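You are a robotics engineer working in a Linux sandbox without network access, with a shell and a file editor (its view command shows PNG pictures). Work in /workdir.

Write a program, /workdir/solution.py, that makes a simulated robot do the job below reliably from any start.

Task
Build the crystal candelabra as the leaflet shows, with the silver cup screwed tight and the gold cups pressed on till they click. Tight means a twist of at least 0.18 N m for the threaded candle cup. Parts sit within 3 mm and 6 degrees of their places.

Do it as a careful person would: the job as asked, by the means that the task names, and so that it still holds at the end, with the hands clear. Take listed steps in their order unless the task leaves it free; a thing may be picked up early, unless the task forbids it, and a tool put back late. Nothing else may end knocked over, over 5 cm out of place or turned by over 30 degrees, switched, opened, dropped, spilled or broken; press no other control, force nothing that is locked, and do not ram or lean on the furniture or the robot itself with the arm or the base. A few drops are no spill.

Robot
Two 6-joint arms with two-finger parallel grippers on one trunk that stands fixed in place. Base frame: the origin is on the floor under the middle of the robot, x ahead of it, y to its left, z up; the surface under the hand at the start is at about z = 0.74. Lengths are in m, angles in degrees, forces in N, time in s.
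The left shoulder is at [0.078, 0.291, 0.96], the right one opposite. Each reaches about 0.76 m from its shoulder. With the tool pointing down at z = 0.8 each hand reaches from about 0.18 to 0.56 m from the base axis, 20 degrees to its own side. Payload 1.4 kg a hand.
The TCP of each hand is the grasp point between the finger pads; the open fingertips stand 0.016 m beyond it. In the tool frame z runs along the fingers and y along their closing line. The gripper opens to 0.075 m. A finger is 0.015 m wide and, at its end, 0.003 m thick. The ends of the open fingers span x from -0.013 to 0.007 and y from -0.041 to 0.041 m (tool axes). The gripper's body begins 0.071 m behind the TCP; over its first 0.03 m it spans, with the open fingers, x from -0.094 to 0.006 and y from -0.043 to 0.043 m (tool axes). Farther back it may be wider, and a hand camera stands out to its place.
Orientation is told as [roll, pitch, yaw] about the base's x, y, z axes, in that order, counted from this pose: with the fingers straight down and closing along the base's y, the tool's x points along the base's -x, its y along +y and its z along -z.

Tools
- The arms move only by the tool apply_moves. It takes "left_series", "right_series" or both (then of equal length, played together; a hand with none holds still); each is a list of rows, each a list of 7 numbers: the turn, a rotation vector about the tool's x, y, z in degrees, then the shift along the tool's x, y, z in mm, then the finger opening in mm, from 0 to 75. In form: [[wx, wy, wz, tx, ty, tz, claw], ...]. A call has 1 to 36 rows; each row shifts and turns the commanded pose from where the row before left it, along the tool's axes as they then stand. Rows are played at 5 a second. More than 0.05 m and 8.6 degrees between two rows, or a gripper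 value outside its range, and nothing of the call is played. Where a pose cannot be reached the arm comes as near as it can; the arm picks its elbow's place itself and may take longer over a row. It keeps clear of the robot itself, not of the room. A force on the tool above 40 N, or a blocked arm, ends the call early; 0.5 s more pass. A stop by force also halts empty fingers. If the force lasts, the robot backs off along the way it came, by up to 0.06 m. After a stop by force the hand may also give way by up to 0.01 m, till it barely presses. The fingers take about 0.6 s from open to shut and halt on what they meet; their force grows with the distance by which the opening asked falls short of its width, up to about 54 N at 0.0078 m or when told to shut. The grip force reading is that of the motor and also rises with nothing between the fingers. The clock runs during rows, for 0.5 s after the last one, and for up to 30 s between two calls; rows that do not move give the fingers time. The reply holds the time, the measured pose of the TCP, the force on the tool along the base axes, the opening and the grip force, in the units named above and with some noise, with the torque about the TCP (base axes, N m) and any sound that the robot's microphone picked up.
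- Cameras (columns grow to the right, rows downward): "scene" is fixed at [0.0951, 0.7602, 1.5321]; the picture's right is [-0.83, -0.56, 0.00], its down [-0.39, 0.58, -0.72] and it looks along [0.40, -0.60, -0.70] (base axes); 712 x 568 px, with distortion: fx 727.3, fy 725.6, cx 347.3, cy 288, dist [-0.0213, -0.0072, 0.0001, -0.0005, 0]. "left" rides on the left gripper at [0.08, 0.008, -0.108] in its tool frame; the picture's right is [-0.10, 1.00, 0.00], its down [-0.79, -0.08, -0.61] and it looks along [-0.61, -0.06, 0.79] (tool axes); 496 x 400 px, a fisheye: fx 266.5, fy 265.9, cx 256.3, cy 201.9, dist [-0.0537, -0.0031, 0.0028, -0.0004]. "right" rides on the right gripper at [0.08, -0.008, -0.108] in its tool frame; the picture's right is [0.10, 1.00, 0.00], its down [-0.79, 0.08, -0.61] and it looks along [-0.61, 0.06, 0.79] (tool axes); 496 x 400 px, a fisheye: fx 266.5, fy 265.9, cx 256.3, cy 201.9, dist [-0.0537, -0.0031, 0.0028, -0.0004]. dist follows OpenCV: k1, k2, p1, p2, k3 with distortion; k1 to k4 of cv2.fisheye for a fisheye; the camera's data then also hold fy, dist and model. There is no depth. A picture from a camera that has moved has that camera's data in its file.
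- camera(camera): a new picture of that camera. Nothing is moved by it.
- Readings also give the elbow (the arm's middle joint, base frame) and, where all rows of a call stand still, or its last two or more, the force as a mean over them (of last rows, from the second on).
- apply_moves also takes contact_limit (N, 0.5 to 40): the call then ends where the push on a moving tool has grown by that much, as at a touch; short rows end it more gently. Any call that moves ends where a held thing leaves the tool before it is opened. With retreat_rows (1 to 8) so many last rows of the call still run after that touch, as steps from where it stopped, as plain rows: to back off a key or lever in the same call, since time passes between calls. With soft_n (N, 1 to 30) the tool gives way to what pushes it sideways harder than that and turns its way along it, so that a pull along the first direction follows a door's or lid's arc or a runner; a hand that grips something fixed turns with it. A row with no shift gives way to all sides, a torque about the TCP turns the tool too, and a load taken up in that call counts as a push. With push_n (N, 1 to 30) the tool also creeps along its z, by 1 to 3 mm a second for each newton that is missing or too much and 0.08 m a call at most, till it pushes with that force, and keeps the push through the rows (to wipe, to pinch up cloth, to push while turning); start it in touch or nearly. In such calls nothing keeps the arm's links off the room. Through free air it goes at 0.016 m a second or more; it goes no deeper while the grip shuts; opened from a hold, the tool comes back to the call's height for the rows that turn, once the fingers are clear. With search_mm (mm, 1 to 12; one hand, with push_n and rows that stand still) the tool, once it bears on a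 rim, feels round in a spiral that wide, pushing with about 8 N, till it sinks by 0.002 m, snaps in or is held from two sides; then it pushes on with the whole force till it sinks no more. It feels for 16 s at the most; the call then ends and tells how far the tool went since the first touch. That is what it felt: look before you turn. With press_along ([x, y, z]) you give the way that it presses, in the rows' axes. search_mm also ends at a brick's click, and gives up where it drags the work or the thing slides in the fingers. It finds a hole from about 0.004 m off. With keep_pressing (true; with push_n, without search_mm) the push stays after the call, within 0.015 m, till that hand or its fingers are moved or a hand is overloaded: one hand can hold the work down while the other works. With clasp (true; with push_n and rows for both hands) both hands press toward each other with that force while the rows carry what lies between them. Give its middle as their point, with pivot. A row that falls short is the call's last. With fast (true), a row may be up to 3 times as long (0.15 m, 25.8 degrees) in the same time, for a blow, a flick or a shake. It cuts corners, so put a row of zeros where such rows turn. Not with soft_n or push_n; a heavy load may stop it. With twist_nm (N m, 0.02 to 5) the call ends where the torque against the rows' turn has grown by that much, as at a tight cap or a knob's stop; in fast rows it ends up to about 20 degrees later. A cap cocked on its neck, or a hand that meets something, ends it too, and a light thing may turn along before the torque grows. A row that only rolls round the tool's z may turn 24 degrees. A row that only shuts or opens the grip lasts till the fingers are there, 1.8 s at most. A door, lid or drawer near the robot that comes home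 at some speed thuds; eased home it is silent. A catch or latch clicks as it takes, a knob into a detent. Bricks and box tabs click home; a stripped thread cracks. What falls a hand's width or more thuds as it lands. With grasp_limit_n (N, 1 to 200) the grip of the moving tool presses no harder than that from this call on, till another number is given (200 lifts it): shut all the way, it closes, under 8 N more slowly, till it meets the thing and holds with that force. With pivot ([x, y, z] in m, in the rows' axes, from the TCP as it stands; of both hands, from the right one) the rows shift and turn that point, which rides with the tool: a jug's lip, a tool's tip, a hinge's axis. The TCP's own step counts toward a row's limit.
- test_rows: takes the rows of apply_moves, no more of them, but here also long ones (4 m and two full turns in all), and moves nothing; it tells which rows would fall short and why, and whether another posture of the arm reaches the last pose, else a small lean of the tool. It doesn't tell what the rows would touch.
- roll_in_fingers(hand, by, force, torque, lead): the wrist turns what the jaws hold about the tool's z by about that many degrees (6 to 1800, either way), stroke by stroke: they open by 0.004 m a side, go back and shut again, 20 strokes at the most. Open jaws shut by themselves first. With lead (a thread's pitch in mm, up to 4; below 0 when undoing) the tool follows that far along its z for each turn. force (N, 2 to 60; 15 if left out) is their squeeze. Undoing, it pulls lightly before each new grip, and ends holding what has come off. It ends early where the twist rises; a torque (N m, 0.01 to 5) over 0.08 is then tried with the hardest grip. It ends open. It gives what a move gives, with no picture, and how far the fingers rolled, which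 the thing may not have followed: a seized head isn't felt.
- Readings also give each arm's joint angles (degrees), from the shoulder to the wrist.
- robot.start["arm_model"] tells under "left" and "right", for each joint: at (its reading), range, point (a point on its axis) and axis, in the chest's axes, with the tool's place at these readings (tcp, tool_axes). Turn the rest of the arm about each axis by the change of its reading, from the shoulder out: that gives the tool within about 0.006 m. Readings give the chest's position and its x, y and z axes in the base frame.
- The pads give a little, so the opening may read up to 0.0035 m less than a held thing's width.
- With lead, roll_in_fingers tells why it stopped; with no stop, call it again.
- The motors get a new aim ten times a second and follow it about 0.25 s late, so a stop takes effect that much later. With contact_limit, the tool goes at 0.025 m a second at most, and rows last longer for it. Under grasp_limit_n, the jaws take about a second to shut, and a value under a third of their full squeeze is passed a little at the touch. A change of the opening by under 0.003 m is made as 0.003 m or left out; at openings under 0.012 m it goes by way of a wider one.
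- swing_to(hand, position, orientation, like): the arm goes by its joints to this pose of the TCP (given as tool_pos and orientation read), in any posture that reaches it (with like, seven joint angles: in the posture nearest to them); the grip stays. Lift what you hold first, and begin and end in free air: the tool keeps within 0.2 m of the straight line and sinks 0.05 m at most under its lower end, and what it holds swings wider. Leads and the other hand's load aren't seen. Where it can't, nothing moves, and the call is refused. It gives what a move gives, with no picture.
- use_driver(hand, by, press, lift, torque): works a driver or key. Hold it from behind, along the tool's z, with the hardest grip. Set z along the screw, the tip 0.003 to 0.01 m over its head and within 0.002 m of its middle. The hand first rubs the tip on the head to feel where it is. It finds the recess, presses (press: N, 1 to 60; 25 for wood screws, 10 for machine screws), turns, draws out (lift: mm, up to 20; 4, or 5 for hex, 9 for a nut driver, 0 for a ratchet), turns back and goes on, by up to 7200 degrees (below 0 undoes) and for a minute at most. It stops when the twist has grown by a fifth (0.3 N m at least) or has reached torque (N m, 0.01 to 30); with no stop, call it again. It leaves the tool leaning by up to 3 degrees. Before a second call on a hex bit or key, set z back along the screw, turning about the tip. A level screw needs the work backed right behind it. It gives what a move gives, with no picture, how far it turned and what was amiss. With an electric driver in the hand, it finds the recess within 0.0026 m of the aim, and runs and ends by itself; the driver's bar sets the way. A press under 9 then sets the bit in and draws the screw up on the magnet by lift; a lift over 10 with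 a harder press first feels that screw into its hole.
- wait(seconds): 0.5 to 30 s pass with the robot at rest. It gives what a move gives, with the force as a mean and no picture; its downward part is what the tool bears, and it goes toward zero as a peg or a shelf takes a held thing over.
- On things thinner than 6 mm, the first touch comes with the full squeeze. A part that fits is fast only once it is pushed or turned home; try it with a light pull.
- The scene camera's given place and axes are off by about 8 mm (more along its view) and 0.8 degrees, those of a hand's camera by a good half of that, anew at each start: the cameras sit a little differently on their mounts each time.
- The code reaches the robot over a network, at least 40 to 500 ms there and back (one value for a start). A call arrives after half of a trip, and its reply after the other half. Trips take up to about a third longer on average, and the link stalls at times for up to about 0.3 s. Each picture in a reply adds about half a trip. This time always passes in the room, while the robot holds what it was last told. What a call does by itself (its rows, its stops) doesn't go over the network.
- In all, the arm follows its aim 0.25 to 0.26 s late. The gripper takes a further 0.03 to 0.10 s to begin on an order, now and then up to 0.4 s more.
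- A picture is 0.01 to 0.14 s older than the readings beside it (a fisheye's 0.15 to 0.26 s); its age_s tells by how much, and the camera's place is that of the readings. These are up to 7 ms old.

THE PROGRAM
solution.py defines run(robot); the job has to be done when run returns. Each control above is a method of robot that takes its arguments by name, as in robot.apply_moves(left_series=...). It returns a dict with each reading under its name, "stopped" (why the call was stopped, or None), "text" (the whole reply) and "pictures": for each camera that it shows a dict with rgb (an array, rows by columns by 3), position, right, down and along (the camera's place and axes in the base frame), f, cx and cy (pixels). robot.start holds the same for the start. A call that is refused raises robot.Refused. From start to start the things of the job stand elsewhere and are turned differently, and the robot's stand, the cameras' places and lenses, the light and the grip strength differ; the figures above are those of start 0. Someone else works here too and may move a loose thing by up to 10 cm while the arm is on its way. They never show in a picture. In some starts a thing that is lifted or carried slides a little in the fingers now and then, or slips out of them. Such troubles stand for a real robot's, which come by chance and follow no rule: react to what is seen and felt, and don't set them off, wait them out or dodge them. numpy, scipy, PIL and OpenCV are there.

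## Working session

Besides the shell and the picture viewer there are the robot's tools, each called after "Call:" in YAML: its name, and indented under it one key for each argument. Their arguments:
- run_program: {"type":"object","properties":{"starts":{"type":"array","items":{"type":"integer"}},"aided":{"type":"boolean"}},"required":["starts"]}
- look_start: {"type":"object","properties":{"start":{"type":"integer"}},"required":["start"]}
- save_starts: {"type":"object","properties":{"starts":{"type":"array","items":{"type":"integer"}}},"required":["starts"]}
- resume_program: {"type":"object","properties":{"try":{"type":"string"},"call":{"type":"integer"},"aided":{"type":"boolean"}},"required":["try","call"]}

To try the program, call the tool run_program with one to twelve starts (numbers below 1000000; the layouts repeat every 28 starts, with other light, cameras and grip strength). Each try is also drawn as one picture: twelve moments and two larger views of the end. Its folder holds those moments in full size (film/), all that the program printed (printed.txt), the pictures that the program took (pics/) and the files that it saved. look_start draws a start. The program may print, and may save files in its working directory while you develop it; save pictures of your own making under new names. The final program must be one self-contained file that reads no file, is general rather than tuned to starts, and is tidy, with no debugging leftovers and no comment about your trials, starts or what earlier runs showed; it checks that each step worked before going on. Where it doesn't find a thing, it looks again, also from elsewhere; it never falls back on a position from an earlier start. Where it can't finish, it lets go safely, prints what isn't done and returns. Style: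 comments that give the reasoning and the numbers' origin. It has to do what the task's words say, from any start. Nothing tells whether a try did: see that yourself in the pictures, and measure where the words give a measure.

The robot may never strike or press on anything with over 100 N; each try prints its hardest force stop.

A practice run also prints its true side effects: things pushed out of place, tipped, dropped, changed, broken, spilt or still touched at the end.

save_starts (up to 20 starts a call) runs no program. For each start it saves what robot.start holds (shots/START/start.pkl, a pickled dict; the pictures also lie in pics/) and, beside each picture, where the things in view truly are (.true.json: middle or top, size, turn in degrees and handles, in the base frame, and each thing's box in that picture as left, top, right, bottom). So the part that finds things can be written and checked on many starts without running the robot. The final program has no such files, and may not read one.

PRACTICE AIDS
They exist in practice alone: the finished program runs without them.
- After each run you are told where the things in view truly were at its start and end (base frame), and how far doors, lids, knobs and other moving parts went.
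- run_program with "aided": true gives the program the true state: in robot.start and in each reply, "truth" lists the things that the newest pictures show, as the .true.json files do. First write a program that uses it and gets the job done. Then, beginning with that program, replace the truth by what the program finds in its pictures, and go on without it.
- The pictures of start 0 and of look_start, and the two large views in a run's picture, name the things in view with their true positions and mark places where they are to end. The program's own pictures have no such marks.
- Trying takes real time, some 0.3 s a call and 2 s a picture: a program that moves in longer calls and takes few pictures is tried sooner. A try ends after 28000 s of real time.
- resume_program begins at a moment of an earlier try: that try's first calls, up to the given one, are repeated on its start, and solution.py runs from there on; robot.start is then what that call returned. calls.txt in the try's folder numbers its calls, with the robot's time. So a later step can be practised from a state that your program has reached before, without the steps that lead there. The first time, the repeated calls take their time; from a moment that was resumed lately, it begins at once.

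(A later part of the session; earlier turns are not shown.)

```bash
cd /workdir; cat src/30_shapes.py src/32_parts.py src/40_fit.py
```

```text
# ======================================================================================
# Shapes. One description serves to keep clear of a thing (signed distance, surface dots)
# and to find it in a picture (the edges that it shows from a given eye).
# ======================================================================================

def spaced(length, step):
    """Evenly spread shares of a length, about a step apart."""
    count = max(1, int(math.ceil(length / step)))
    return (np.arange(count) + 0.5) / count


class Lathe:
    """A turned solid: its section as (radius, height) corners in mm, anticlockwise."""

    CELL, BORDER = 0.2 * MM, 12 * MM

    def __init__(self, section, at=(0, 0, 0)):
        self.at, self.corners = np.array(at) * MM, np.array(section, float) * MM
        self.sides = np.roll(self.corners, -1, 0) - self.corners
        self.normals = unit(self.sides[:, ::-1] * [1, -1])
        self.outer = 2 * self.corners[:, 0] + self.sides[:, 0] > 0  # the axis itself is no surface
        self.low = np.array([0, self.corners[:, 1].min() - self.BORDER])
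        self.high = self.corners.max(0) + self.BORDER
        self.creases = self.rings()

    def around(self, rz, angle):
        return flat(angle) * rz[..., :1] + UP * rz[..., 1:]

    def rings(self):
        """Points on the corner circles: place, tangent, the two faces' normals, length."""
        counts = np.where(self.corners[:, 0] > 0, np.clip(self.corners[:, 0] * 3200, 20, 90), 0).astype(int)
        k = np.repeat(np.arange(len(counts)), counts)
        angle = np.concatenate([spaced(n, 1) for n in counts if n]) * 2 * math.pi
        return (self.at + self.around(self.corners[k], angle), flat(angle + math.pi / 2),
                self.around(self.normals[k - 1], angle), self.around(self.normals[k], angle),
                2 * math.pi * self.corners[k, 0] / counts[k])

    def flanks(self, eye):
        """Points on the straight lines along which the cones turn away from the eye."""
        eye = eye - self.at
        with np.errstate(divide="ignore", invalid="ignore"):
            cos = (((self.corners - [0, eye[2]]) * self.normals).sum(1) / (self.normals[:, 0] * norm(eye[:2])))
        sides = np.nonzero(self.outer & (np.abs(cos) < 1))[0]
        shares = [spaced(norm(self.sides[k]), 2 * MM) for k in sides] * 2
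        counts = np.array([len(s) for s in shares], int)
        k = np.repeat(np.r_[sides, sides], counts)
        angle = math.atan2(eye[1], eye[0]) + np.arccos(cos[k]) * np.repeat([1] * len(sides) + [-1] * len(sides), counts)
        rz = self.corners[k] + self.sides[k] * np.concatenate(shares + [[]])[:, None]
        return (self.at + self.around(rz, angle), self.around(unit(self.sides[k]), angle),
                self.around(self.normals[k], angle), norm(self.sides[k]) / np.repeat(counts, counts))

    def table(self):
        """The signed distance from the section, over radius and height."""
        rz = grid(*[np.arange(a, b + self.CELL, self.CELL) for a, b in zip(self.low, self.high)])
        gap, inside = np.full(rz.shape[:2], 1.0), np.zeros(rz.shape[:2], bool)
        for corner, side in zip(self.corners[self.outer], self.sides[self.outer]):
            off = rz - corner
            gap = np.minimum(gap, norm(off - np.clip(off @ side / (side @ side), 0, 1)[..., None] * side))
            if side[1]:
                share = (off[..., 1] + 1e-8) / side[1]
                inside ^= (share >= 0) & (share < 1) & (off[..., 0] < share * side[0])
        return np.where(inside, -gap, gap)

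    def distance(self, points):
        """Signed distance; beyond the table's border it is told rather too short than too long."""
        points = points - self.at
        r, z = np.hypot(points[..., 0], points[..., 1]), points[..., 2]
        near_r, near_z = np.minimum(r, self.high[0]), np.clip(z, self.low[1], self.high[1])
        row, column = (near_r / self.CELL + 0.5).astype(int), ((near_z - self.low[1]) / self.CELL + 0.5).astype(int)
        return self.table[row, column] + 0.7 * np.hypot(r - near_r, z - near_z)

    def dots(self, step):
        rz = np.concatenate([corner + side * (spaced(norm(side), step)[:, None] - 0.5 / math.ceil(norm(side) / step))
                             for corner, side in zip(self.corners[self.outer], self.sides[self.outer])]
                            + [self.corners[~self.outer]])
        return self.at + np.concatenate([self.around(p, 2 * math.pi * spaced(p[0] * 8, step)) for p in rz])


class Convex:
    """The hull of some corners (mm)."""

    def __init__(self, corners):
        self.corners = np.array(corners, float) * MM
        hull = ConvexHull(self.corners)
        self.faces, self.planes = hull.simplices, np.unique(hull.equations.round(6), axis=0)
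        rows = []
        for i, neighbours in enumerate(hull.neighbors):
            for corner, k in enumerate(neighbours):
                one, two = hull.equations[[i, k], :3]
                if i < k and one @ two < 0.9999:
                    a, b = self.corners[np.delete(self.faces[i], corner)]
                    shares = spaced(norm(b - a), 2.5 * MM)
                    rows += [(a + (b - a) * s, unit(b - a), one, two, norm(b - a) / len(shares)) for s in shares]
        self.creases = [np.array(column) for column in zip(*rows)]

    @staticmethod
    def box(x, y, z):
        return Convex([(a, b, c) for a in x for b in y for c in z])

    def flanks(self, eye):
        return np.zeros((0, 3)), np.zeros((0, 3)), np.zeros((0, 3)), np.zeros(0)

    def distance(self, points):
        return (points @ self.planes[:, :3].T + self.planes[:, 3]).max(-1)

    def dots(self, step):
        dots = [self.corners]
        for a, b, c in self.corners[self.faces]:
            u, v = np.meshgrid(*[np.linspace(0, 1, int(norm(side) / step * 2) + 2) for side in (b - a, c - a)])
            dots.append(a + u[u + v <= 1, None] * (b - a) + v[u + v <= 1, None] * (c - a))
        return np.concatenate(dots)


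def thin_out(points, step):
    """One of the points for each cell of this size."""
    return points[np.sort(np.unique(np.round(points / step).astype(int), axis=0, return_index=True)[1])]


class Shape:
    """A union of solids, with dots on its surface about `step` mm apart."""

    def __init__(self, name, solids, step=3.0):
        self.name, self.solids = name, solids
        dots = np.concatenate([solid.dots(step * MM) for solid in solids])
        self.hull = dots[ConvexHull(dots).vertices]
        self.corners = thin_out(self.hull, 10 * MM)
        self.dots = thin_out(np.r_[self.hull, dots], 0.8 * step * MM)
        self.middle = (dots.min(0) + dots.max(0)) / 2
        self.radius = norm(dots - self.middle).max()
        self.creases = [np.concatenate(column) for column in zip(*[solid.creases for solid in solids])]

    def distance(self, points):
        return np.minimum.reduce([solid.distance(points) for solid in self.solids])

    def edges(self, eye):
        """Outlines and sharp creases that face the eye: points, tangents, outward normals, weights."""
        points, tangents, one, two, length = self.creases
        front = ((eye - points) * one).sum(1) > 0, ((eye - points) * two).sum(1) > 0
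        outline = front[0] != front[1]
        # A crease between two lit faces shows from some 40 degrees on, and less clearly than an outline.
        keep = outline | (front[0] & front[1] & ((one * two).sum(1) < 0.75))
        found = [(points[keep], tangents[keep], unit(one + two)[keep], (length * np.where(outline, 1, 0.6))[keep])]
        return [np.concatenate(column) for column in zip(*found, *[solid.flanks(eye) for solid in self.solids])]


class Body:
    """A shape at a pose."""

    def __init__(self, shape, pose):
        self.shape, self.pose = shape, pose

    @property
    def middle(self):
        return self.pose @ self.shape.middle

    def dots(self):
        return self.pose @ self.shape.dots

    def distance(self, points):
        return self.shape.distance(self.pose.local(points))


def hidden(points, eye, bodies):
    """Which points a body or the table hides from the eye (by marching along each line of sight)."""
    way, far = unit(eye - points), norm(eye - points)
    blocked = points[:, 2] < TABLE - 2 * MM
    for body in bodies:
        along = ((body.middle - points) * way).sum(1)
        half = np.sqrt(np.maximum(body.shape.radius**2 - norm(body.middle - points) ** 2 + along**2, 0))
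        gone, end = np.maximum(along - half, 0), np.minimum(along + half, far - 15 * MM)
        live = np.nonzero(~blocked & (gone < end))[0]
        start, heading = body.pose.local(points), way @ body.pose.R
        while len(live):
            gap = body.shape.distance(start[live] + heading[live] * gone[live, None])
            blocked[live[gap < 0]] = True
            gone[live] += np.maximum(gap, 1 * MM + 0.02 * gone[live])
            live = live[(gap >= 0) & (gone[live] < end[live])]
    return blocked


# The kit's parts, each upright as in the leaflet with its lowest point at the origin. The sections
# (mm) are fitted to close-up pictures of the parts, good to about 0.3 mm.

def bead(radius, height):
    """A faceted ball with flat ends and a bore."""
    end, belt = (0.52 * radius, 0), (0.87 * radius, 0.2 * height)
    half = [(4.4, 0), end, belt]
    return Lathe(half + [(radius, height / 2)] + [(r, height - z) for r, z in half[::-1]])


def cup(stem, bore):
    """A candle cup on a stem of this length."""
    return Lathe([(bore, 0), (9, 0), (9, stem), (14.5, stem + 5), (14.5, stem + 27), (12.5, stem + 27),
                  (11, stem + 22), (11, stem + 5), (0, stem + 5), (0, stem + 2), (3.8, stem + 2), (3.8, 1.5)])


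ROD_TOP = 170
FOOT = Shape("foot", [Lathe([(0, 0), (66, 0), (66, 9.5), (61.5, 12.7), (20, 19.3), (14, 26), (0, 26)]),
                      Lathe([(0, 20), (3.6, 20), (3.6, ROD_TOP - 1.7), (2.4, ROD_TOP), (0, ROD_TOP)])], 4)
LARGE_BALL = Shape("large ball", [bead(21, 34)])
SMALL_BALL = Shape("small ball", [bead(18, 30)])
RING = Shape("spacer ring", [Lathe([(5.7, 0), (10.5, 0), (14, 2.2), (14, 11.8), (10.5, 14), (5.7, 14), (4.4, 12),
                                    (4.4, 2)])])
DISH = Shape("drip dish", [Lathe([(5.5, 0), (24.5, 0), (27, 3), (27, 12), (23.5, 12), (23.5, 4), (5.5, 4)])])
DROP = Shape("drop", [Lathe([(0, 0), (4.2, 13), (4, 47), (8, 47), (8, 57), (5, 60), (3.5, 60), (2.5, 62.5),
                             (0, 62.5)])], 2)
GOLD_CUP = Shape("gold cup", [cup(8, 5.3)])
SILVER_CUP = Shape("silver cup", [cup(14, 4.4)])
CANDLE = Shape("candle", [Lathe([(0, 0), (10.2, 0), (10.2, 89), (1.5, 89), (4, 95), (0, 106)])])
# The cross arm has a post with a peg at either end, and four eyes for the drops.
POST = [(0, 0), (12.8, 0), (12.8, 10), (7.3, 15), (7.3, 19), (12, 25), (12, 28), (3.9, 28), (3.9, 39.5), (2.3, 42),
        (0, 42)]
POSTS = np.array([(120, 0, 0), (-120, 0, 0)])
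EYES = np.array([(60, 0, 0), (-60, 0, 0), (0, 60, 0), (0, -60, 0)])
CROSS_ARM = Shape("cross arm", [
    Lathe([(5.6, 0), (14, 0), (14, 16), (5.6, 16), (4.4, 14), (4.4, 2)]), *[Lathe(POST, at) for at in POSTS],
    *[Lathe([(6.2, 0), (10.5, 0), (10.5, 10), (6.2, 10)], at) for at in EYES],
    *[Convex.box((s * a, s * b), (-5.3, 5.3), (0, 10)) for s in (1, -1) for a, b in ((11, 53), (67, 110))],
    *[Convex.box((-5.3, 5.3), (s * 11, s * 53), (0, 10)) for s in (1, -1)]])
# The two wooden blocks that belong to the kit's packing: an empty one, and the one that the candles stand in.
EMPTY_BLOCK = Shape("empty block", [Convex.box((-100, 100), (-22, 22), (0, 56))], 5)
CANDLE_BLOCK = Shape("candle block", [Convex.box((-95, 95), (-27, 27), (0, 26))], 5)
CANDLE_HOLES = np.array([(-62, 0, 5), (0, 0, 5), (62, 0, 5)])

# Weight (N) and the height of its middle (mm), from the arm's lag with the part in hand.
WEIGHTS = {FOOT: (13.5, 9), LARGE_BALL: (0.8, 17), SMALL_BALL: (0.5, 15), RING: (0.4, 7), DISH: (0.3, 4),
           DROP: (0.2, 47), GOLD_CUP: (0.5, 16), SILVER_CUP: (0.5, 20), CANDLE: (0.25, 42), CROSS_ARM: (3.0, 8)}

# The gripper in the tool frame (mm), carved from pictures that each hand took of the other. A finger
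# is given with its pad at y = 0, as rows of height, back edge, front edge and thickness.
FINGER_ROWS = (((16, -2, 7, 3), (0, -17.5, 7.3, 6.5)), ((0, -17.5, 7.3, 6.5), (-40, -64, 8, 23), (-55, -90, 8, 29)),
               ((-55, -90, 8, 29), (-70, -90, 8, 29)))
FINGERS = [Shape("finger", [Convex([(x, s * y, z) for z, back, front, thick in rows for x in (back, front)
                                    for y in (0, thick)]) for rows in FINGER_ROWS], 5) for s in (1, -1)]
PALM = Shape("palm", [Convex.box((-95, 7), (-44, 44), (-88, -69)), Convex.box((-95, -35), (-44, 44), (-69, -56)),
                      Lathe([(0, -205), (31, -205), (31, -84), (0, -84)], (-44, 0, 0))], 8)
CAMERA = {hand: Shape("camera", [Convex.box((74, 101), np.array([-13, 13]) + 8 * side, (-134, -107)),
                                 Convex.box((-15, 76), np.array([-5, 5]) + 8 * side, (-126, -114))], 6)
          for hand, side in SIDE.items()}


def gripper(hand, tool, gap):
    """The bodies of a hand at a tool pose, fingers first."""
    half = tool.R[..., 1] * np.asarray(gap)[..., None] / 2
    fingers = [Body(shape, tool.shifted(side * half)) for shape, side in zip(FINGERS, (1, -1))]
    return fingers + [Body(PALM, tool), Body(CAMERA[hand], tool)]


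# Generous hulls of the upper arm, the forearm and the wrist, each in its link's axes (mm).
LINK_SHAPES = {1: Shape("upper arm", [Convex.box((-40, 40), (-48, 48), (-40, 304))], 15),
               2: Shape("forearm", [Convex([(x + a, y, z + b) for x, z in ((0, 0), (50, 60), (245, 60))
                                            for a in (-36, 36) for b in (-36, 36) for y in (-40, 40)])], 12),
               3: Shape("wrist", [Convex.box((-30, 108), (-36, 36), (-34, 82))], 10)}


# ======================================================================================
# Fitting shapes to the edges in pictures
# ======================================================================================

def sample(image, pixels, mode=cv2.INTER_LINEAR):
    """The image's values at any array of pixels; zero outside."""
    spots = np.ascontiguousarray(pixels, np.float32).reshape(-1, 2)
    padded = np.zeros((-(-len(spots) // 1024) * 1024 + 1024, 2), np.float32)
    padded[:len(spots)] = spots
    values = cv2.remap(image, padded.reshape(-1, 1024, 2), None, mode)
    return values.reshape((-1,) + image.shape[2:])[:len(spots)].reshape(pixels.shape[:-1] + image.shape[2:])


class EdgeMap:
    """A picture's colour gradients, and from them how strongly an edge of each direction shows."""

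    # Brightness and two colour differences. Those count more, since shadows leave them alone.
    CHANNELS = np.array([[0.33, 0.34, 0.33], [0.8, -0.8, 0], [0.4, 0.4, -0.8]], np.float32)

    def __init__(self, rgb):
        image = cv2.GaussianBlur(rgb.astype(np.float32) @ self.CHANNELS.T, (0, 0), 0.6)
        self.dx, self.dy = (cv2.Scharr(image, cv2.CV_32F, *d) / 32 for d in ((1, 0), (0, 1)))
        xx, yy, xy = ((a * b).sum(2) for a, b in ((self.dx, self.dx), (self.dy, self.dy), (self.dx, self.dy)))
        self.grain = math.sqrt(np.percentile((xx + yy)[100:300, 100:400], 30)) + 0.2
        usual = cv2.GaussianBlur(xx + yy, (0, 0), 1.5) + (2.5 * self.grain) ** 2
        # Doubled-angle form: against a curve's doubled normal it gives about 1 on an edge along the
        # curve, -1 on one across it, and nothing on average in clutter.
        field = np.stack([xx - yy, 2 * xy], -1) / usual[..., None]
        self.fields = {0: field / np.maximum(norm(field), 1)[..., None]}

    def agreement(self, pixels, normals, blur=0):
        """How well the picture, within about `blur` pixels, shows edges with these normals."""
        if blur not in self.fields:
            self.fields[blur] = cv2.GaussianBlur(self.fields[0], (0, 0), blur) * math.hypot(1, blur)
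        field, x, y = sample(self.fields[blur], pixels), normals[..., 0], normals[..., 1]
        return field[..., 0] * (x * x - y * y) + field[..., 1] * 2 * x * y

    def peaks(self, pixels, normals, reach):
        """Edges met along each normal: their offsets (pixels) and their strengths (0 to 1, 0 for none)."""
        steps = np.arange(-reach - 0.5, reach + 0.6, 0.5)
        spots = pixels[:, None] + normals[:, None] * steps[:, None]
        dx, dy = sample(self.dx, spots, cv2.INTER_CUBIC), sample(self.dy, spots, cv2.INTER_CUBIC)
        x, y = normals[:, 0, None, None], normals[:, 1, None, None]
        across, along = norm(dx * x + dy * y), norm(dy * x - dx * y)
        before, here, after = across[:, :-2], across[:, 1:-1], across[:, 2:]
        offset = steps[1:-1] + 0.25 * (after - before) / np.maximum(2 * here - before - after, 1e-6)
        clear = np.maximum(here**2 - 3 * along[:, 1:-1] ** 2, 0)
        strength = clear / (here**2 + (3 * self.grain) ** 2) * np.sqrt(here / (across.max(1)[:, None] + 1e-6))
        peak = (here > before) & (here >= after)
        return np.where(peak, offset, 0), strength * peak


def freedom(shift, tilt=0.0, spin=0.0, axes=np.eye(3)):
    """How far a pose may be off (one sigma), as columns of turn and shift, in the given axes."""
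    sizes = np.r_[tilt, tilt, spin, np.broadcast_to(shift, 3)]
    return (np.kron(np.eye(2), axes) * sizes)[:, sizes > 0]


class Guess:
    """Bodies that move as one, their freedom about a pivot, and how far from it their edges count."""

    def __init__(self, bodies, free, pivot=None, within=np.inf):
        self.bodies, self.free, self.within = bodies, free, within
        self.pivot = bodies[0].middle if pivot is None else pivot
        self.start, self.state = [body.pose for body in bodies], np.zeros(free.shape[1])
        self.score = self.seen = 0.0

    def set(self, state):
        """Move the bodies by so many sigmas of each freedom."""
        self.state, move = state, self.free @ state
        for body, pose in zip(self.bodies, self.start):
            body.pose = pose.turned(turn(move[:3]), self.pivot).shifted(move[3:])

    @property
    def centre(self):
        return self.pivot + self.free[3:] @ self.state

    def edges(self, picture, others):
        edges = visible_edges(self.bodies, picture, others)
        return [column[norm(edges[0] - self.centre) < self.within] for column in edges]


def visible_edges(bodies, picture, others):
    """Edge points of the bodies that the picture shows: places, tangents and weights (pixels of edge)."""
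    eye, found = picture.camera.p, []
    for body in bodies:
        points, tangents, normals, weights = body.shape.edges(body.pose.local(eye))
        found.append((body.pose @ points, tangents @ body.pose.R.T, normals @ body.pose.R.T, weights))
    points, tangents, normals, weights = [np.concatenate(column) for column in zip(*found)]
    keep = np.nonzero(sample(picture.free, picture.project(points), cv2.INTER_NEAREST))[0]
    keep = keep[~hidden(points[keep] + 0.4 * MM * normals[keep], eye, list(bodies) + others + picture.others)]
    points, tangents = points[keep], tangents[keep]
    shown = norm(np.cross(tangents, unit(points - eye))) * picture.focal[0] / norm(points - eye)
    return points, tangents, weights[keep] * shown


def edge_normals(picture, points, tangents):
    """Where edge points lie in the picture, and the directions across the edges there."""
    pixels = picture.project(points)
    return pixels, unit(picture.project(points + 1e-4 * tangents) - pixels)[..., ::-1] * [1, -1]


def search(guess, pictures, others, count=600, blur=1.0):
    """Move the guess to where it agrees best with the pictures (turning it by a few degrees at most).

    Tries `count` states over its freedom, then more round the best of them; returns the best merit.
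    """
    random, centre, views = np.random.default_rng(0), guess.centre, [guess.edges(p, others) for p in pictures]

    def merits(states, blur):
        moves = (states - guess.state) @ guess.free.T
        R, total = turn(moves[:, :3]).transpose(0, 2, 1), -2 * (states**2).sum(1)
        for picture, (points, tangents, weights) in zip(pictures, views):
            every = len(points) // 100 + 1  # a hundred points a picture are enough here
            moved = centre + moves[:, None, 3:] + (points[::every] - centre) @ R
            pixels, normals = edge_normals(picture, moved, tangents[::every] @ R)
            total += picture.edges.agreement(pixels, normals, blur) @ weights[::every] * every
        return total

    size = len(guess.state)
    states = np.r_[[guess.state], random.normal(0, 1.1, (count, size))]
    best = states[np.argsort(-merits(states, blur))[:8]]
    states = (best + random.normal(0, min(0.4, 1.5 * count ** (-1 / size)), (count // 16, 8, size))).reshape(-1, size)
    states = np.r_[best, states]
    total = merits(states, min(blur, 1.0))
    guess.set(states[np.argmax(total)])
    return total.max()


def fit(guesses, pictures, others=(), reach=4.0, play=1.0):
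    """Draw the guesses onto the pictures' edges, from up to `reach` pixels away.

    Each camera may be off a little too, alike for all guesses, so their places relative to each
    other come out better than their own. Sets each guess's score (0 to 1) and pixels of edge seen.
    """
    ends = np.cumsum([0] + [len(g.state) for g in guesses] + [6] * len(pictures))
    blocks = [slice(a, b) for a, b in zip(ends, ends[1:])]
    cameras = blocks[len(guesses):]
    loose, nudges = np.r_[[0.1 * DEG] * 3, [0.3 * MM] * 3] * play, np.zeros((len(pictures), 6))
    tolerances = np.r_[np.geomspace(reach / 2, 0.6, 5), 0.6]
    for round_, tolerance in enumerate(tolerances):
        if round_ % 3 == 0:  # which edges show changes little from round to round
            rest = [list(others) + [b for h in guesses if h is not g for b in h.bodies] for g in guesses]
            edges = [[g.edges(p, r) for p in pictures] for g, r in zip(guesses, rest)]
            frames = [g.bodies[0].pose.inv() for g in guesses]
        now = np.concatenate([g.state for g in guesses] + [nudges.ravel()])
        H, b = np.eye(len(now)), -now
        for guess, block, frame, views in zip(guesses, blocks, frames, edges):
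            moved, guess.score, guess.seen = guess.bodies[0].pose @ frame, 0.0, 1e-6
            for picture, own, nudge, (points, tangents, weights) in zip(pictures, cameras, nudges * loose, views):
                if not len(points):
                    continue
                eye = picture.camera.p
                points, tangents = moved @ points, tangents @ moved.R.T
                shown = points + nudge[3:] + np.cross(nudge[:3], points - eye)
                pixels, normals = edge_normals(picture, shown, tangents)
                offsets, strengths = picture.edges.peaks(pixels, normals, max(2.0, round(2.5 * tolerance)))
                pull = strengths * np.exp(-0.5 * (offsets / tolerance) ** 2)
                miss, sure = (pull * offsets).sum(1) / (pull.sum(1) + 1e-9), pull.max(1)
                beside = picture.project(shown[:, None] + 1e-5 * np.eye(3))
                slope = ((beside - pixels[:, None]) * normals[:, None]).sum(2) / 1e-5
                J = np.zeros((len(points), len(now)))
                J[:, block] = np.c_[np.cross(points - guess.centre, slope), slope] @ guess.free
                J[:, own] = np.c_[np.cross(points - eye, slope), slope] * loose
                # An edge's errors hang together over some 8 pixels of its length.
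                weighted = J.T * (weights * sure / 8 / tolerance**2)
                H, b = H + weighted @ J, b + weighted @ miss
                guess.score, guess.seen = guess.score + weights @ sure, guess.seen + weights.sum()
            guess.score /= guess.seen
        now = now + 1.3 * np.linalg.solve(H, b)  # a little over the step, since the pull of an edge falls short
        for guess, block in zip(guesses, blocks):
            guess.set(now[block])
        nudges = now[ends[len(guesses)]:].reshape(-1, 6)
```

```bash
cd /workdir; cat src/45_calib.py src/47_chart.py; cat src/x_dev.py
```

```text
def find_features(picture):
    """SIFT points off the gripper, as rays in the camera's axes and unit descriptors."""
    grey = cv2.cvtColor(picture.rgb, cv2.COLOR_RGB2GRAY)
    mask = cv2.erode(picture.free.astype(np.uint8), np.ones((9, 9), np.uint8))
    points, looks = cv2.SIFT_create(contrastThreshold=0.02).detectAndCompute(grey, mask)
    if len(points) < 2:
        return np.zeros((0, 3)), np.zeros((0, 128), np.float32)
    # Large blobs shift with the viewpoint. OpenCV's SIFT reads a quarter pixel too far.
    small = np.array([p.size < 6 for p in points])
    rays = picture.local_rays(np.array([p.pt for p in points]) - 0.25)
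    return rays[small], np.sqrt(looks / looks.sum(1, keepdims=True))[small]


def match_features(a, b):
    """Index pairs that choose each other clearly and agree on one relative camera pose."""
    (rays_a, looks_a), (rays_b, looks_b) = a, b
    none = np.zeros((0, 2), int)
    if min(len(rays_a), len(rays_b)) < 15:
        return none
    alike = looks_a @ looks_b.T
    best = alike.argmax(1)
    second, first = (1 - np.partition(alike, -2, axis=1)[:, -2:]).T
    # Lowe's ratio test of 0.8, on squared distances.
    i = np.nonzero((alike.argmax(0)[best] == np.arange(len(best))) & (first < 0.64 * second))[0]
    if len(i) < 15:
        return none
    u, v = rays_a[i], rays_b[best[i]]
    _, good = cv2.findEssentialMat(u[:, :2] / u[:, 2:], v[:, :2] / v[:, 2:], np.eye(3), cv2.RANSAC, 0.999, 0.004)
    return none if good is None or good.sum() < 15 else np.c_[i, best[i]][good[:, 0] > 0]


class Calibration:
    """Bundle adjustment of the arms' errors on whatever points the pictures share."""

    # What the model leaves unexplained in a single picture (play in the joints).
    PLAY = np.r_[[0.07 * DEG] * 3, [0.15 * MM] * 3]

    def __init__(self, models):
        self.models, self.pictures, self.features, self.matches = models, [], [], []

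    def add(self, picture):
        features = find_features(picture)
        self.matches += [(len(self.features), k, match_features(features, known))
                         for k, known in enumerate(self.features)]
        self.pictures.append(picture)
        self.features.append(features)

    def tracks(self):
        """Chains of matched points, one per picture at most, as (picture, track, ray) arrays."""
        chain = {}
        for i, k, pairs in sorted(self.matches, key=lambda m: -len(m[2])):
            for a, b in pairs.tolist():
                one, two = chain.setdefault((i, a), {i: a}), chain.setdefault((k, b), {k: b})
                if one is not two and not one.keys() & two.keys():
                    one.update(two)
                    chain.update({seen: one for seen in two.items()})
        chains = [c for c in {id(c): c for c in chain.values()}.values() if len(c) >= 3]
        seen = [(i, n, self.features[i][0][a]) for n, c in enumerate(chains) for i, a in c.items()]
        if len(chains) < 100:
            raise Trouble("the pictures share too few points to calibrate the arms")
        return [np.array(column) for column in zip(*seen)]

    def solve(self, rough=20.0):
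        """Fit the errors; `rough` is how many pixels the present model may be off."""
        shot, track, local = self.tracks()
        count, points, each = len(self.pictures), track.max() + 1, len(ArmModel.USUAL)
        focal = self.pictures[0].focal[0]
        nudges, weight, far = np.zeros((count, 6)), np.ones(len(shot)), np.ones(len(shot))
        prior = np.r_[ArmModel.SCATTER, ArmModel.SCATTER, np.tile(self.PLAY, count)] ** -2.0

        def total(index, size, values):
            out = np.zeros((size,) + values.shape[1:])
            np.add.at(out, index, values)
            return out

        # The tolerance shrinks step by step, so that wrong matches drop out as the model improves.
        for tolerance in np.r_[np.geomspace(rough, 0.7, 14), [0.7] * 4]:
            eye = np.array([p.camera.p for p in self.pictures])[shot]
            ray = np.einsum("nij,nj->ni", np.array([p.camera.R for p in self.pictures])[shot], local)
            for _ in range(2):
                across = (np.eye(3) - ray[:, :, None] * ray[:, None]) * (weight / far**2)[:, None, None]
                place = np.linalg.solve(total(track, points, across) + 1e-9 * np.eye(3),
                                        total(track, points, across @ eye[..., None]))[..., 0]
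                far = np.maximum(norm(place[track] - eye), 0.1)
            to = unit(place[track] - eye)
            miss = (to - ray) * focal
            weight = (1 + (norm(miss) / tolerance) ** 2) ** -2.0 * (far > 0.1) + 1e-6
            by_point = (np.eye(3) - to[:, :, None] * to[:, None]) * (focal / far)[:, None, None]
            J = np.concatenate([skew(ray) * focal, -by_point, by_point], 2)
            weighted = J.transpose(0, 2, 1) * (weight * 2 / tolerance**2)[:, None, None]
            H, g = weighted @ J, (weighted @ miss[..., None])[..., 0]
            # Eliminate the points (Schur complement), which leaves six unknowns a picture.
            cross = np.zeros((count, 6, points, 3))
            cross[shot, :, track] = H[:, :6, 6:]
            inner = np.linalg.inv(total(track, points, H[:, 6:, 6:]) + 0.01 * np.eye(3))
            through = (cross.reshape(-1, points, 3).swapaxes(0, 1) @ inner).swapaxes(0, 1).reshape(6 * count, -1)
            S = -through @ cross.reshape(6 * count, -1).T
            b = total(shot, count, g[:, :6]).ravel() - through @ total(track, points, g[:, 6:]).ravel()
            # Those follow from the errors of the picture's arm and from its own play.
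            T = np.c_[np.zeros((6 * count, 2 * each)), np.eye(6 * count)]
            for i, (picture, own) in enumerate(zip(self.pictures, total(shot, count, H[:, :6, :6]))):
                rows, first = slice(6 * i, 6 * i + 6), each * HANDS.index(picture.hand)
                S[rows, rows] += own
                T[rows, first:first + each] = picture.model.camera_slopes(picture.read, picture.torque)
            now = np.concatenate([self.models[h].errors - ArmModel.USUAL for h in HANDS] + [nudges.ravel()])
            step = -np.linalg.solve(T.T @ S @ T + np.diag(prior), T.T @ b + prior * now)
            for k, hand in enumerate(HANDS):
                self.models[hand].set(self.models[hand].errors + step[each * k:each * (k + 1)])
            nudges += step[2 * each:].reshape(-1, 6)
            for picture, nudge in zip(self.pictures, nudges):
                picture.place(nudge)
        # With the right errors, half of the points are met within some 0.3 pixels.
        if np.median(norm(miss)) > 1.5:
            raise Trouble("the pictures do not agree on the arms' errors")


# ======================================================================================
# Finding things on the table
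# ======================================================================================

MAT_EDGE = 0.27  # the grey mat begins somewhat nearer than this; before it the table is bare wood
OBLONG = (CROSS_ARM, EMPTY_BLOCK, CANDLE_BLOCK)
# The colours of things, the main one first, as `tints` gives them (red over green, green over blue).
GOLD, DULL_GOLD, WOOD, GREY = (0.25, 0.72), (0.18, 0.5), (0.31, 0.4), (0, 0)
COLOURS = {FOOT: [GOLD], CROSS_ARM: [GOLD, DULL_GOLD], RING: [DULL_GOLD, GOLD], GOLD_CUP: [DULL_GOLD, GOLD],
           EMPTY_BLOCK: [WOOD], CANDLE_BLOCK: [WOOD], DISH: [GREY], LARGE_BALL: [GREY], SILVER_CUP: [(0.12, 0.03)],
           SMALL_BALL: [(0.44, -0.12)], DROP: [(0.28, -0.44), (0.12, -0.2), GOLD, DULL_GOLD], CANDLE: [(0.3, -0.05)]}


def disc(radius):
    return cv2.getStructuringElement(cv2.MORPH_ELLIPSE, (2 * radius + 1, 2 * radius + 1))


def tints(picture):
    """Per pixel: brightness, red over green, green over blue (logarithms) and edge strength, less those of the mat."""
    mix = np.array([[1 / 3, 1 / 3, 1 / 3], [1, -1, 0], [0, 1, -1]], np.float32)
    logs = np.log(cv2.GaussianBlur(picture.rgb.astype(np.float32), (0, 0), 0.7) + 8) @ mix.T
    slope = np.sqrt(sum((cv2.Scharr(logs, cv2.CV_32F, *d) ** 2).sum(2) for d in ((1, 0), (0, 1)))) / 32
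    values = np.dstack([logs, cv2.GaussianBlur(slope, (0, 0), 1.5)])
    # Most of what lies in the arms' reach is bare mat.
    pixels = picture.project(grid(np.arange(0.25, 0.65, 0.01), np.arange(-0.55, 0.55, 0.01), [TABLE]))
    shown = sample(picture.free, pixels, cv2.INTER_NEAREST) > 0
    return values - np.median(sample(values, pixels[shown]) if shown.sum() > 50 else values[picture.free > 0], 0)


def oddness(values):
    """How little such tints look like the mat or a shadow on it: from 1 on, something is there.

    Each bound lies just over what the mat's own grain and the soft edges of shadows give.
    """
    return np.maximum.reduce([values[..., 3] / 0.035, norm(values[..., 1:3]) / 0.07, values[..., 0] / 0.35])


def resting(shape, tilt, yaw):
    """The pose in which a shape rests on the table with its middle over the origin."""
    R = about(2, yaw) @ about(1, tilt)
    return Pose(R, np.r_[-(R @ shape.middle)[:2], TABLE - (shape.hull @ R[2]).min()])


class Chart:
    """The table from above, as most of the pictures that look past the known bodies agree on it.

    Each cell holds the tints there and the slant of the lines of sight (x and y per height).
    `barred` marks cells that an earlier chart has shown to lie under some wide thing.
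    """

    CELL, LEVEL = 2 * MM, TABLE + 8 * MM
    CELLS = grid(np.arange(0.14, 0.86, CELL), np.arange(-0.76, 0.76, CELL), [LEVEL])[:, :, 0]

    def __init__(self, pictures, known, barred=False):
        self.pictures, self.barred = pictures, barred
        layers = np.full((len(pictures),) + self.CELLS.shape[:2] + (6,), np.nan, np.float16)
        for layer, picture in zip(layers, pictures):
            way = picture.camera.p - self.CELLS
            steep = norm(way[..., :2]) < 1.4 * way[..., 2]  # flatter views smear a thing over the cells behind it
            pixels = picture.project(self.CELLS[steep])
            shown = sample(picture.blank(picture.free.copy(), known + picture.others), pixels, cv2.INTER_NEAREST)
            values = np.c_[sample(tints(picture), pixels), way[steep][:, :2] / way[steep][:, 2:]]
            layer[steep] = np.where(shown[:, None], values, np.nan)
        layers.sort(0)
        middle = np.maximum(np.isfinite(layers[..., 0]).sum(0) - 1, 0) // 2
        self.values = np.nan_to_num(np.take_along_axis(layers, middle[None, :, :, None], 0)[0].astype(np.float32))

    def footprint(self, body):
        """The cells under a body that stands over the origin, on a square round it."""
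        half = int(body.shape.radius / self.CELL) + 7
        mask = np.zeros((2 * half + 1, 2 * half + 1), np.uint8)
        for solid in body.shape.solids:
            dots = (body.pose @ solid.creases[0])[:, 1::-1] / self.CELL + half
            cv2.fillConvexPoly(mask, cv2.convexHull((dots * 4).astype(np.int32)), 1, shift=2)
        return mask

    def erase(self, body, margin=12 * MM):
        """Make the chart show bare mat where a known body is."""
        near = norm(self.CELLS - body.middle) < body.shape.radius + margin
        near[near] = body.distance(self.CELLS[near]) < margin
        self.values[near, :4] = 0

    def wide(self):
        """The cells of the mat under things wider than any small part (76 mm or more), such as the leaflet."""
        odd = (oddness(self.values) > 0.6) & (self.CELLS[..., 0] > MAT_EDGE)
        return self.barred | (cv2.dilate(cv2.erode(odd.astype(np.uint8), disc(19)), disc(21)) > 0)

    def seeds(self, shape, tilt, count):
        """The likeliest places of a shape that rests with this tilt: how likely, and the poses worth trying there."""
        odd = np.clip(oddness(self.values), 0, 1)
        alike = np.exp(-0.5 * (norm(self.values[:, :, None, 1:3] - COLOURS[shape]) / 0.13) ** 2) * odd[..., None]
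        # Its main colour has to be near, and it is no piece of something much wider than itself.
        evidence = np.minimum(alike.max(2), cv2.dilate(alike[..., 0], disc(11)))
        if shape not in OBLONG and shape is not FOOT:
            evidence *= ~self.wide()
        yaws = np.arange(0, 180, 5) if shape in OBLONG else np.arange(0, 360, 20) if tilt % 180 else [0]
        bodies, maps = [Body(shape, resting(shape, tilt * DEG, yaw * DEG)) for yaw in yaws], []
        for inside in map(self.footprint, bodies):
            beside = cv2.dilate(inside, disc(6)) - cv2.dilate(inside, disc(3))
            maps.append(cv2.filter2D(evidence, -1, inside / inside.sum() - 0.8 * beside / beside.sum()))
        maps, seeds = np.array(maps), []
        # What stands higher than the chart's level shows too far from the cameras.
        places = self.CELLS[..., :2] + self.values[..., 4:] * (min(bodies[0].middle[2], TABLE + 30 * MM) - self.LEVEL)
        best = maps.max(0) * ((from_shoulder(places) < 0.79) & (places[..., 0] > 0.17))  # within the arms' reach
        while len(seeds) < count and best.max() > 0.12:
            apart = norm(self.CELLS - self.CELLS[np.unravel_index(best.argmax(), best.shape)])
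            near, at = maps[:, apart < 9 * MM], places[apart < 9 * MM]
            good = np.nonzero(near.max(1) >= (1 if shape in OBLONG else 0.75) * near.max())[0]
            seeds.append((best.max(), [bodies[k].pose.shifted(np.r_[at[near[k].argmax()], 0]) for k in good]))
            best[apart < max(28 * MM, 0.6 * shape.radius)] = 0
        return seeds

    def clutter(self):
        """Surface dots of whatever else stands on the mat, as high as no two pictures show the mat behind it."""
        odd = cv2.morphologyEx((oddness(self.values) > 1).astype(np.uint8), cv2.MORPH_OPEN, disc(3))
        odd = ndimage.binary_fill_holes(odd & (self.CELLS[..., 0] > MAT_EDGE))[::4, ::4]
        heights = np.arange(2, 320, 8) * MM
        points = (self.CELLS[::4, ::4] * [1, 1, 0])[:, :, None] + UP * (TABLE + heights[:, None])
        through = np.zeros((odd.sum(), len(heights)))
        for picture in self.pictures:
            bare = picture.blank(picture.free & (oddness(tints(picture)) < 0.6), picture.others)
            below = points[odd][..., 2] < picture.camera.p[2] - 0.03
            through += below * sample(cv2.erode(bare, disc(1)), picture.project(points[odd]), cv2.INTER_NEAREST)
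        solid = np.zeros(points.shape[:3], bool)
        solid[odd] = np.logical_and.accumulate(through < 2, 1)
        return points[solid & ~ndimage.binary_erosion(solid, border_value=1)]


def best_views(body, pictures, others, count):
    """The pictures that show most of a body."""
    dots = body.dots()[::max(1, len(body.shape.dots) // 24)]
    worth = []
    for picture in pictures:
        shown = dots[sample(picture.free, picture.project(dots), cv2.INTER_NEAREST) > 0]
        if len(shown):
            shown = shown[~hidden(shown + UP * 8 * MM, picture.camera.p, others + picture.others)]
        worth.append(len(shown) / norm(picture.camera.p - body.middle) ** 2)
    return [pictures[k] for k in np.argsort(worth)[::-1][:count] if worth[k] > 0]


def on_table(bodies, shift, spin, rise=0.0):
    """A guess for a body that, with all that it bears, may have been shifted and turned on the table."""
    upright = bodies[0].shape not in OBLONG and abs(bodies[0].pose.axis[2]) > 0.99
    return Guess(bodies, freedom([shift, shift, rise], 0, 0 if upright else spin))


def try_poses(shape, poses, pictures, others, rise=0.0):
    """Fit a shape from the most promising of these poses; returns the best guess, with its score."""
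    views = best_views(Body(shape, poses[0]), pictures, others, 8)
    shift, spin = (9 * MM, 3 * DEG) if shape in OBLONG else (5 * MM, 7 * DEG)
    guesses = [on_table([Body(shape, pose)], shift, spin, max(rise - 1.5 * MM, 0)) for pose in poses]
    if len(guesses) > 5:
        guesses = sorted(guesses, key=lambda guess: -search(guess, views[:5], others, 400, 1.5))[:5]
    for k, rough in enumerate(guesses):
        search(rough, views, others, 600, 1.5)
        guesses[k] = on_table(rough.bodies, 2 * MM, spin / 2, rise)
        search(guesses[k], views, others, 600)
        fit([guesses[k]], views, others)
    return max(guesses, key=lambda guess: guess.score)

# ---------------- development harness (never part of the final program) ----------------
import pickle, os, time, traceback
np.set_printoptions(precision=2,suppress=True,linewidth=170)
SHAPES={s.name:s for s in COLOURS}
class Counted:
    def __init__(s,robot,n=0): s.r,s.n,s.start,s.pics,s.spent=robot,n,robot.start,[],0.
    def __getattr__(s,name):
        if name=='Refused': return s.r.Refused
        def f(**kw):
            t=time.time();r=getattr(s.r,name)(**kw);s.n+=1;s.spent+=time.time()-t
            if name!='camera' and name!='test_rows':
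                extra=[l for l in r['text'].split('\n') if not l.startswith(('t:','left_','right_','chest','left joints','right joints'))]
                if extra: print(f'   [{s.n}] {name}:',' | '.join(extra))
            return r
        return f
def P2(p): return None if p is None else (p.R,p.p)
def snapshot(rig,**more):
    allp=rig.parts+rig.lost+[r for p in rig.lost for r,_ in p.riders]
    ix=lambda p:None if p is None else allp.index(p)
    def enc(p):
        return dict(host=ix(p.host),built=p.built,place=p.place,fast=p.fast,score=p.score,misses=p.misses,home=p.home and (P2(p.home[0]),ix(p.home[1])),riders=[(ix(r),P2(q)) for r,q in p.riders] if p in rig.lost else [])
    return dict(n=rig.robot.n,parts=[(p.shape.name,P2(p.pose),enc(p)) for p in allp],counts=(len(rig.parts),len(rig.lost)),clutter=rig.clutter,barred=np.packbits(rig.barred) if np.ndim(rig.barred) else None,
        ghost=[(b.shape.name,P2(b.pose)) for b in getattr(rig,'ghost',[])],build={k:ix(p) for k,p in getattr(rig,'build',{}).items()},
        arms={h:dict(err=a.model.errors,aim=P2(a.aim),claw=a.claw,load=a.load,held=ix(a.held),in_hand=P2(a.in_hand),width=a.width,g=a.held and (P2(a.grip.tool),)+tuple(a.grip)[1:]) for h,a in rig.arms.items()},reading={k:v for k,v in rig.reading.items() if k not in('pictures','truth')},**more)
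def restore(rig,d):
    allp=[]
    for n,p,v in d['parts']: allp.append(Part(SHAPES[n],p and Pose(*p)));vars(allp[-1]).update(v)
    at=lambda i:None if i is None else allp[i]
    for p in allp: p.host=at(p.host);p.home=p.home and (Pose(*p.home[0]),at(p.home[1]));p.riders=[(at(i),Pose(*q)) for i,q in p.riders]
    a,b=d.get('counts',(len(allp),0));rig.parts,rig.lost=allp[:a],allp[a:a+b]
    if 'counts' not in d:
        for p in allp:
            if p.shape is CANDLE: p.host=[q for q in allp if q.shape is CANDLE_BLOCK][0]
    if d.get('barred') is not None: rig.barred=np.unpackbits(d['barred'])[:Chart.CELLS[...,0].size].reshape(Chart.CELLS.shape[:2])>0
    rig.clutter=d['clutter'];rig.ghost=[Body(SHAPES[n],Pose(*p)) for n,p in d.get('ghost',[])];B=d.get('build',[]);rig.build={k:at(i) for k,i in (B.items() if isinstance(B,dict) else enumerate(B))}
    for k,p in rig.build.items():
        if k and p.place is None: p.place=np.array(STEPS[k][2])*MM
    if 'reading' in d: rig.reading=d['reading']
    for h,a in rig.arms.items():
        e=d['arms'][h];a.model.set(e['err'])
        if 'aim' in e:
            a.aim,a.claw,a.load=Pose(*e['aim']),e['claw'],e['load']
            if e['held'] is not None and 'g' in e: a.held=at(e['held']);a.in_hand=Pose(*e['in_hand']);a.width=e['width'];a.grip=Grip(Pose(*e['g'][0]),*e['g'][1:])
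    rig.robot.n=d.get('n',0)
def checkpoint(rig,name,**more):
    pickle.dump(snapshot(rig,**more),open(f'ck_{name}.pkl','wb'));print(f'== checkpoint {name} at call {rig.robot.n} t={rig.reading["t"]}')
def overlay(p,bodies,others=(),size=400,zoom=None,centre=None,gain=1.3,draw=True):
    c=p.project(bodies[0].middle if centre is None else centre)
    r=zoom or min(150,max(14,1.25*bodies[0].shape.radius*p.focal[0]/norm(bodies[0].middle-p.camera.p)))
    k=size/(2*r);M=np.array([[-k,0,size/2+k*c[0]],[0,-k,size/2+k*c[1]]])
    im=cv2.warpAffine(np.clip(p.rgb*gain,0,255).astype('u1'),M,(size,size),flags=cv2.INTER_CUBIC)
    if draw:
        pts,t,w=visible_edges(bodies,p,list(others))
        for x in p.project(pts)@M[:,:2].T+M[:,2]: cv2.circle(im,(int(x[0]*8),int(x[1]*8)),5,(0,255,0),-1,cv2.LINE_AA,3)
    return im
DEV={'n':0,'rig':None}
_picture=Rig.picture
def picture(self,arm):
    self.rest()
    data=self.robot.camera(camera=arm.hand)['pictures'][arm.hand]
    p=Picture(data,arm.model,arm.gap,arm.other.bodies(),arm.load);p.n=self.robot.n;DEV['rig']=self
    os.makedirs('raw',exist_ok=True)
    d=snapshot(self,data=data,hand=arm.hand);d['clutter']=d['barred']=None
    pickle.dump(d,open(f'raw/{p.n:04d}.pkl','wb'))
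    return p
Rig.picture=picture
_fit=fit
def fit(guesses,pictures,others=(),**kw):
    _fit(guesses,pictures,others,**kw);out=np.zeros((len(pictures),6))
    if DEV['rig'] is not None and len(pictures)<=3 and not DEV.get('quiet'):
        os.makedirs('dbg',exist_ok=True)
        print(f'   fit@{[p.n for p in pictures]}','; '.join(f"{g.bodies[0].shape.name} s={g.score:.2f} n={g.seen:.0f} d={(g.free@g.state)[3:]/MM} r={(g.free@g.state)[:3]/DEG}" for g in guesses))
        for p,nu in zip(pictures,out):
            keep=p.camera;p.camera=Pose(turn(-nu[:3])@keep.R,keep.p-nu[3:])
            im=overlay(p,[b for g in guesses for b in g.bodies],others,size=320,zoom=None if len(guesses)==1 else 65 if guesses[-1].within<1 else 170);p.camera=keep
            cv2.putText(im,f'{p.n} {p.hand[0]} '+' '.join(f'{g.score:.2f}' for g in guesses),(3,14),0,.5,(255,255,0),1,cv2.LINE_AA)
            DEV['n']+=1;cv2.imwrite(f'dbg/{p.n:04d}_{DEV["n"]:03d}.jpg',im[:,:,::-1],[1,93])
    return out

def angle_between(a,b): return np.arctan2(norm(np.cross(a,b)),(a*b).sum(-1))
def jlag(a): return (inverse(a.model.stated,a.aim)-inverse(a.model.stated,a.command(a.q,a.load)))/DEG
def tell(a,tag): print(f'   {tag}: lag',a.lag[3:]/MM,'jlag',jlag(a),'tau',load_torque(a.model.base,a.q,a.load)[1:5],'F',a.reading('contact_force'),'gap',round(a.gap/MM,1))

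def wrap_method(cls,name,before=None,after=None):
    f=getattr(cls,name)
    def g(self,*a,**k):
        if before: before(self,*a,**k)
        r=f(self,*a,**k)
        if after: after(self,r,*a,**k)
        return r
    setattr(cls,name,g)
def say(rig,*a): print(f'[{rig.robot.n}]',*a)
def rs(r): return f"{r.part} at {r.part.middle[:2]} {r.arm.hand} cost {r.cost:.1f} pitch {r.grip.pitch} z{r.grip.place[2]/MM:.0f} spot {r.grip.spot[::2]/MM} lean {np.arccos(-r.tool.axis[2])/DEG:.0f} lift {r.lift/MM:.1f}"
wrap_method(Handler,'take',lambda s,r:say(s,'TAKE',rs(r)))
wrap_method(Handler,'close_on',None,lambda s,r,a,p,g:say(s,'closed',r,round(a.gap/MM,1),'lag',a.lag[3:]/MM))
wrap_method(Handler,'hand_over',lambda s,*a:say(s,'HANDOVER'))
wrap_method(Handler,'set_down',lambda s,a,*x,**k:say(s,'SETDOWN',a.held),lambda s,r,a,*x,**k:say(s,'set down',a.tool.p))
wrap_method(Surveyor,'look_near',lambda s,spot:say(s,'LOOKNEAR',spot,[str(p) for p in s.lost]),lambda s,r,spot:say(s,'still lost',[str(p) for p in s.lost]))
wrap_method(Surveyor,'look_round',lambda s:say(s,'LOOKROUND',[str(p) for p in s.lost]))
wrap_method(Rig,'regain',None,lambda s,r,p,pose,host=None:s.robot.n>79 and say(s,'regain',p,p.middle,p.pose.axis,round(p.score,2)))
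wrap_method(Fitter,'lower',None,lambda s,r,a,d,step:say(s,f'lower {d/MM:.1f} short {r/MM:.1f} lag',a.lag[3:]/MM,'z',round((a.held.pose.p[2]-TABLE)/MM,1)))
wrap_method(Fitter,'line_up',lambda s,a,seat,aside:say(s,'line_up',a.hand,aside/MM),lambda s,r,a,seat,aside:say(s,'lined',(a.held.pose.p-r.pose@seat.mouth)/MM,'tilt',round(angle_between(a.held.pose.axis,UP)/DEG,1)))
wrap_method(Fitter,'locate',None,lambda s,r,p,seat,pics:say(s,'locate',p,round(r[0],2),r[1]/MM,round(angle_between(p.pose.axis,UP)/DEG,1)))
wrap_method(Fitter,'sits',None,lambda s,r,p,seat,pics:r or say(s,'NOTSEATED',p))
wrap_method(Builder,'recover',lambda s,keep:say(s,'RECOVER',keep))
wrap_method(Builder,'do_step',lambda s,k:print('#####',k,STEPS[k][0].name),lambda s,r,k:checkpoint(s,f'{k+1:02d}'))
wrap_method(Builder,'inspect',lambda s:say(s,'INSPECT'))
wrap_method(Builder,'choose_site',lambda s:(checkpoint(s,'00'),print('found',' '.join(f'{p.shape.name[:4]}{p.score:.2f}' for p in s.parts),'lost',[str(p) for p in s.lost])))
def _stock(s,pics): DEV['quiet']=1
wrap_method(Surveyor,'take_stock',_stock,lambda s,r,p:DEV.update(quiet=0))
wrap_method(Surveyor,'seek',_stock,lambda s,r,p:DEV.update(quiet=0))
CK=open('/workdir/tmp/CK').read().strip()
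import builtins,sys
NOTES=[]
def print(*a,**k):
    t=' '.join(map(str,a))
    if t.startswith(('Trouble','Giving up')):
        NOTES.append(f'@{DEV["b"].robot.n}/s{len(DEV["b"].build)} '+t.replace('Trouble: ',''))
        e=sys.exc_info()[1]
        if e and not isinstance(e,Trouble): traceback.print_exc(file=sys.stdout)
    builtins.print(*a,**k)
_run,_init,_survey=run,Builder.__init__,Builder.survey
def _i(s,robot): _init(s,robot);DEV['b']=s
Builder.__init__=_i
if CK: Builder.survey=lambda s:restore(s,pickle.load(open(CK,'rb'))) or []
def run(robot):
    try: _run(Counted(robot))
    except Exception: traceback.print_exc(file=sys.stdout)
    b=DEV['b']
    builtins.print(' '*2000)
    builtins.print('END steps',len(b.build),'calls',b.robot.n,'t',b.reading['t'],'cpu',round(time.process_time()),'\n'+'\n'.join(NOTES[:14]))
```

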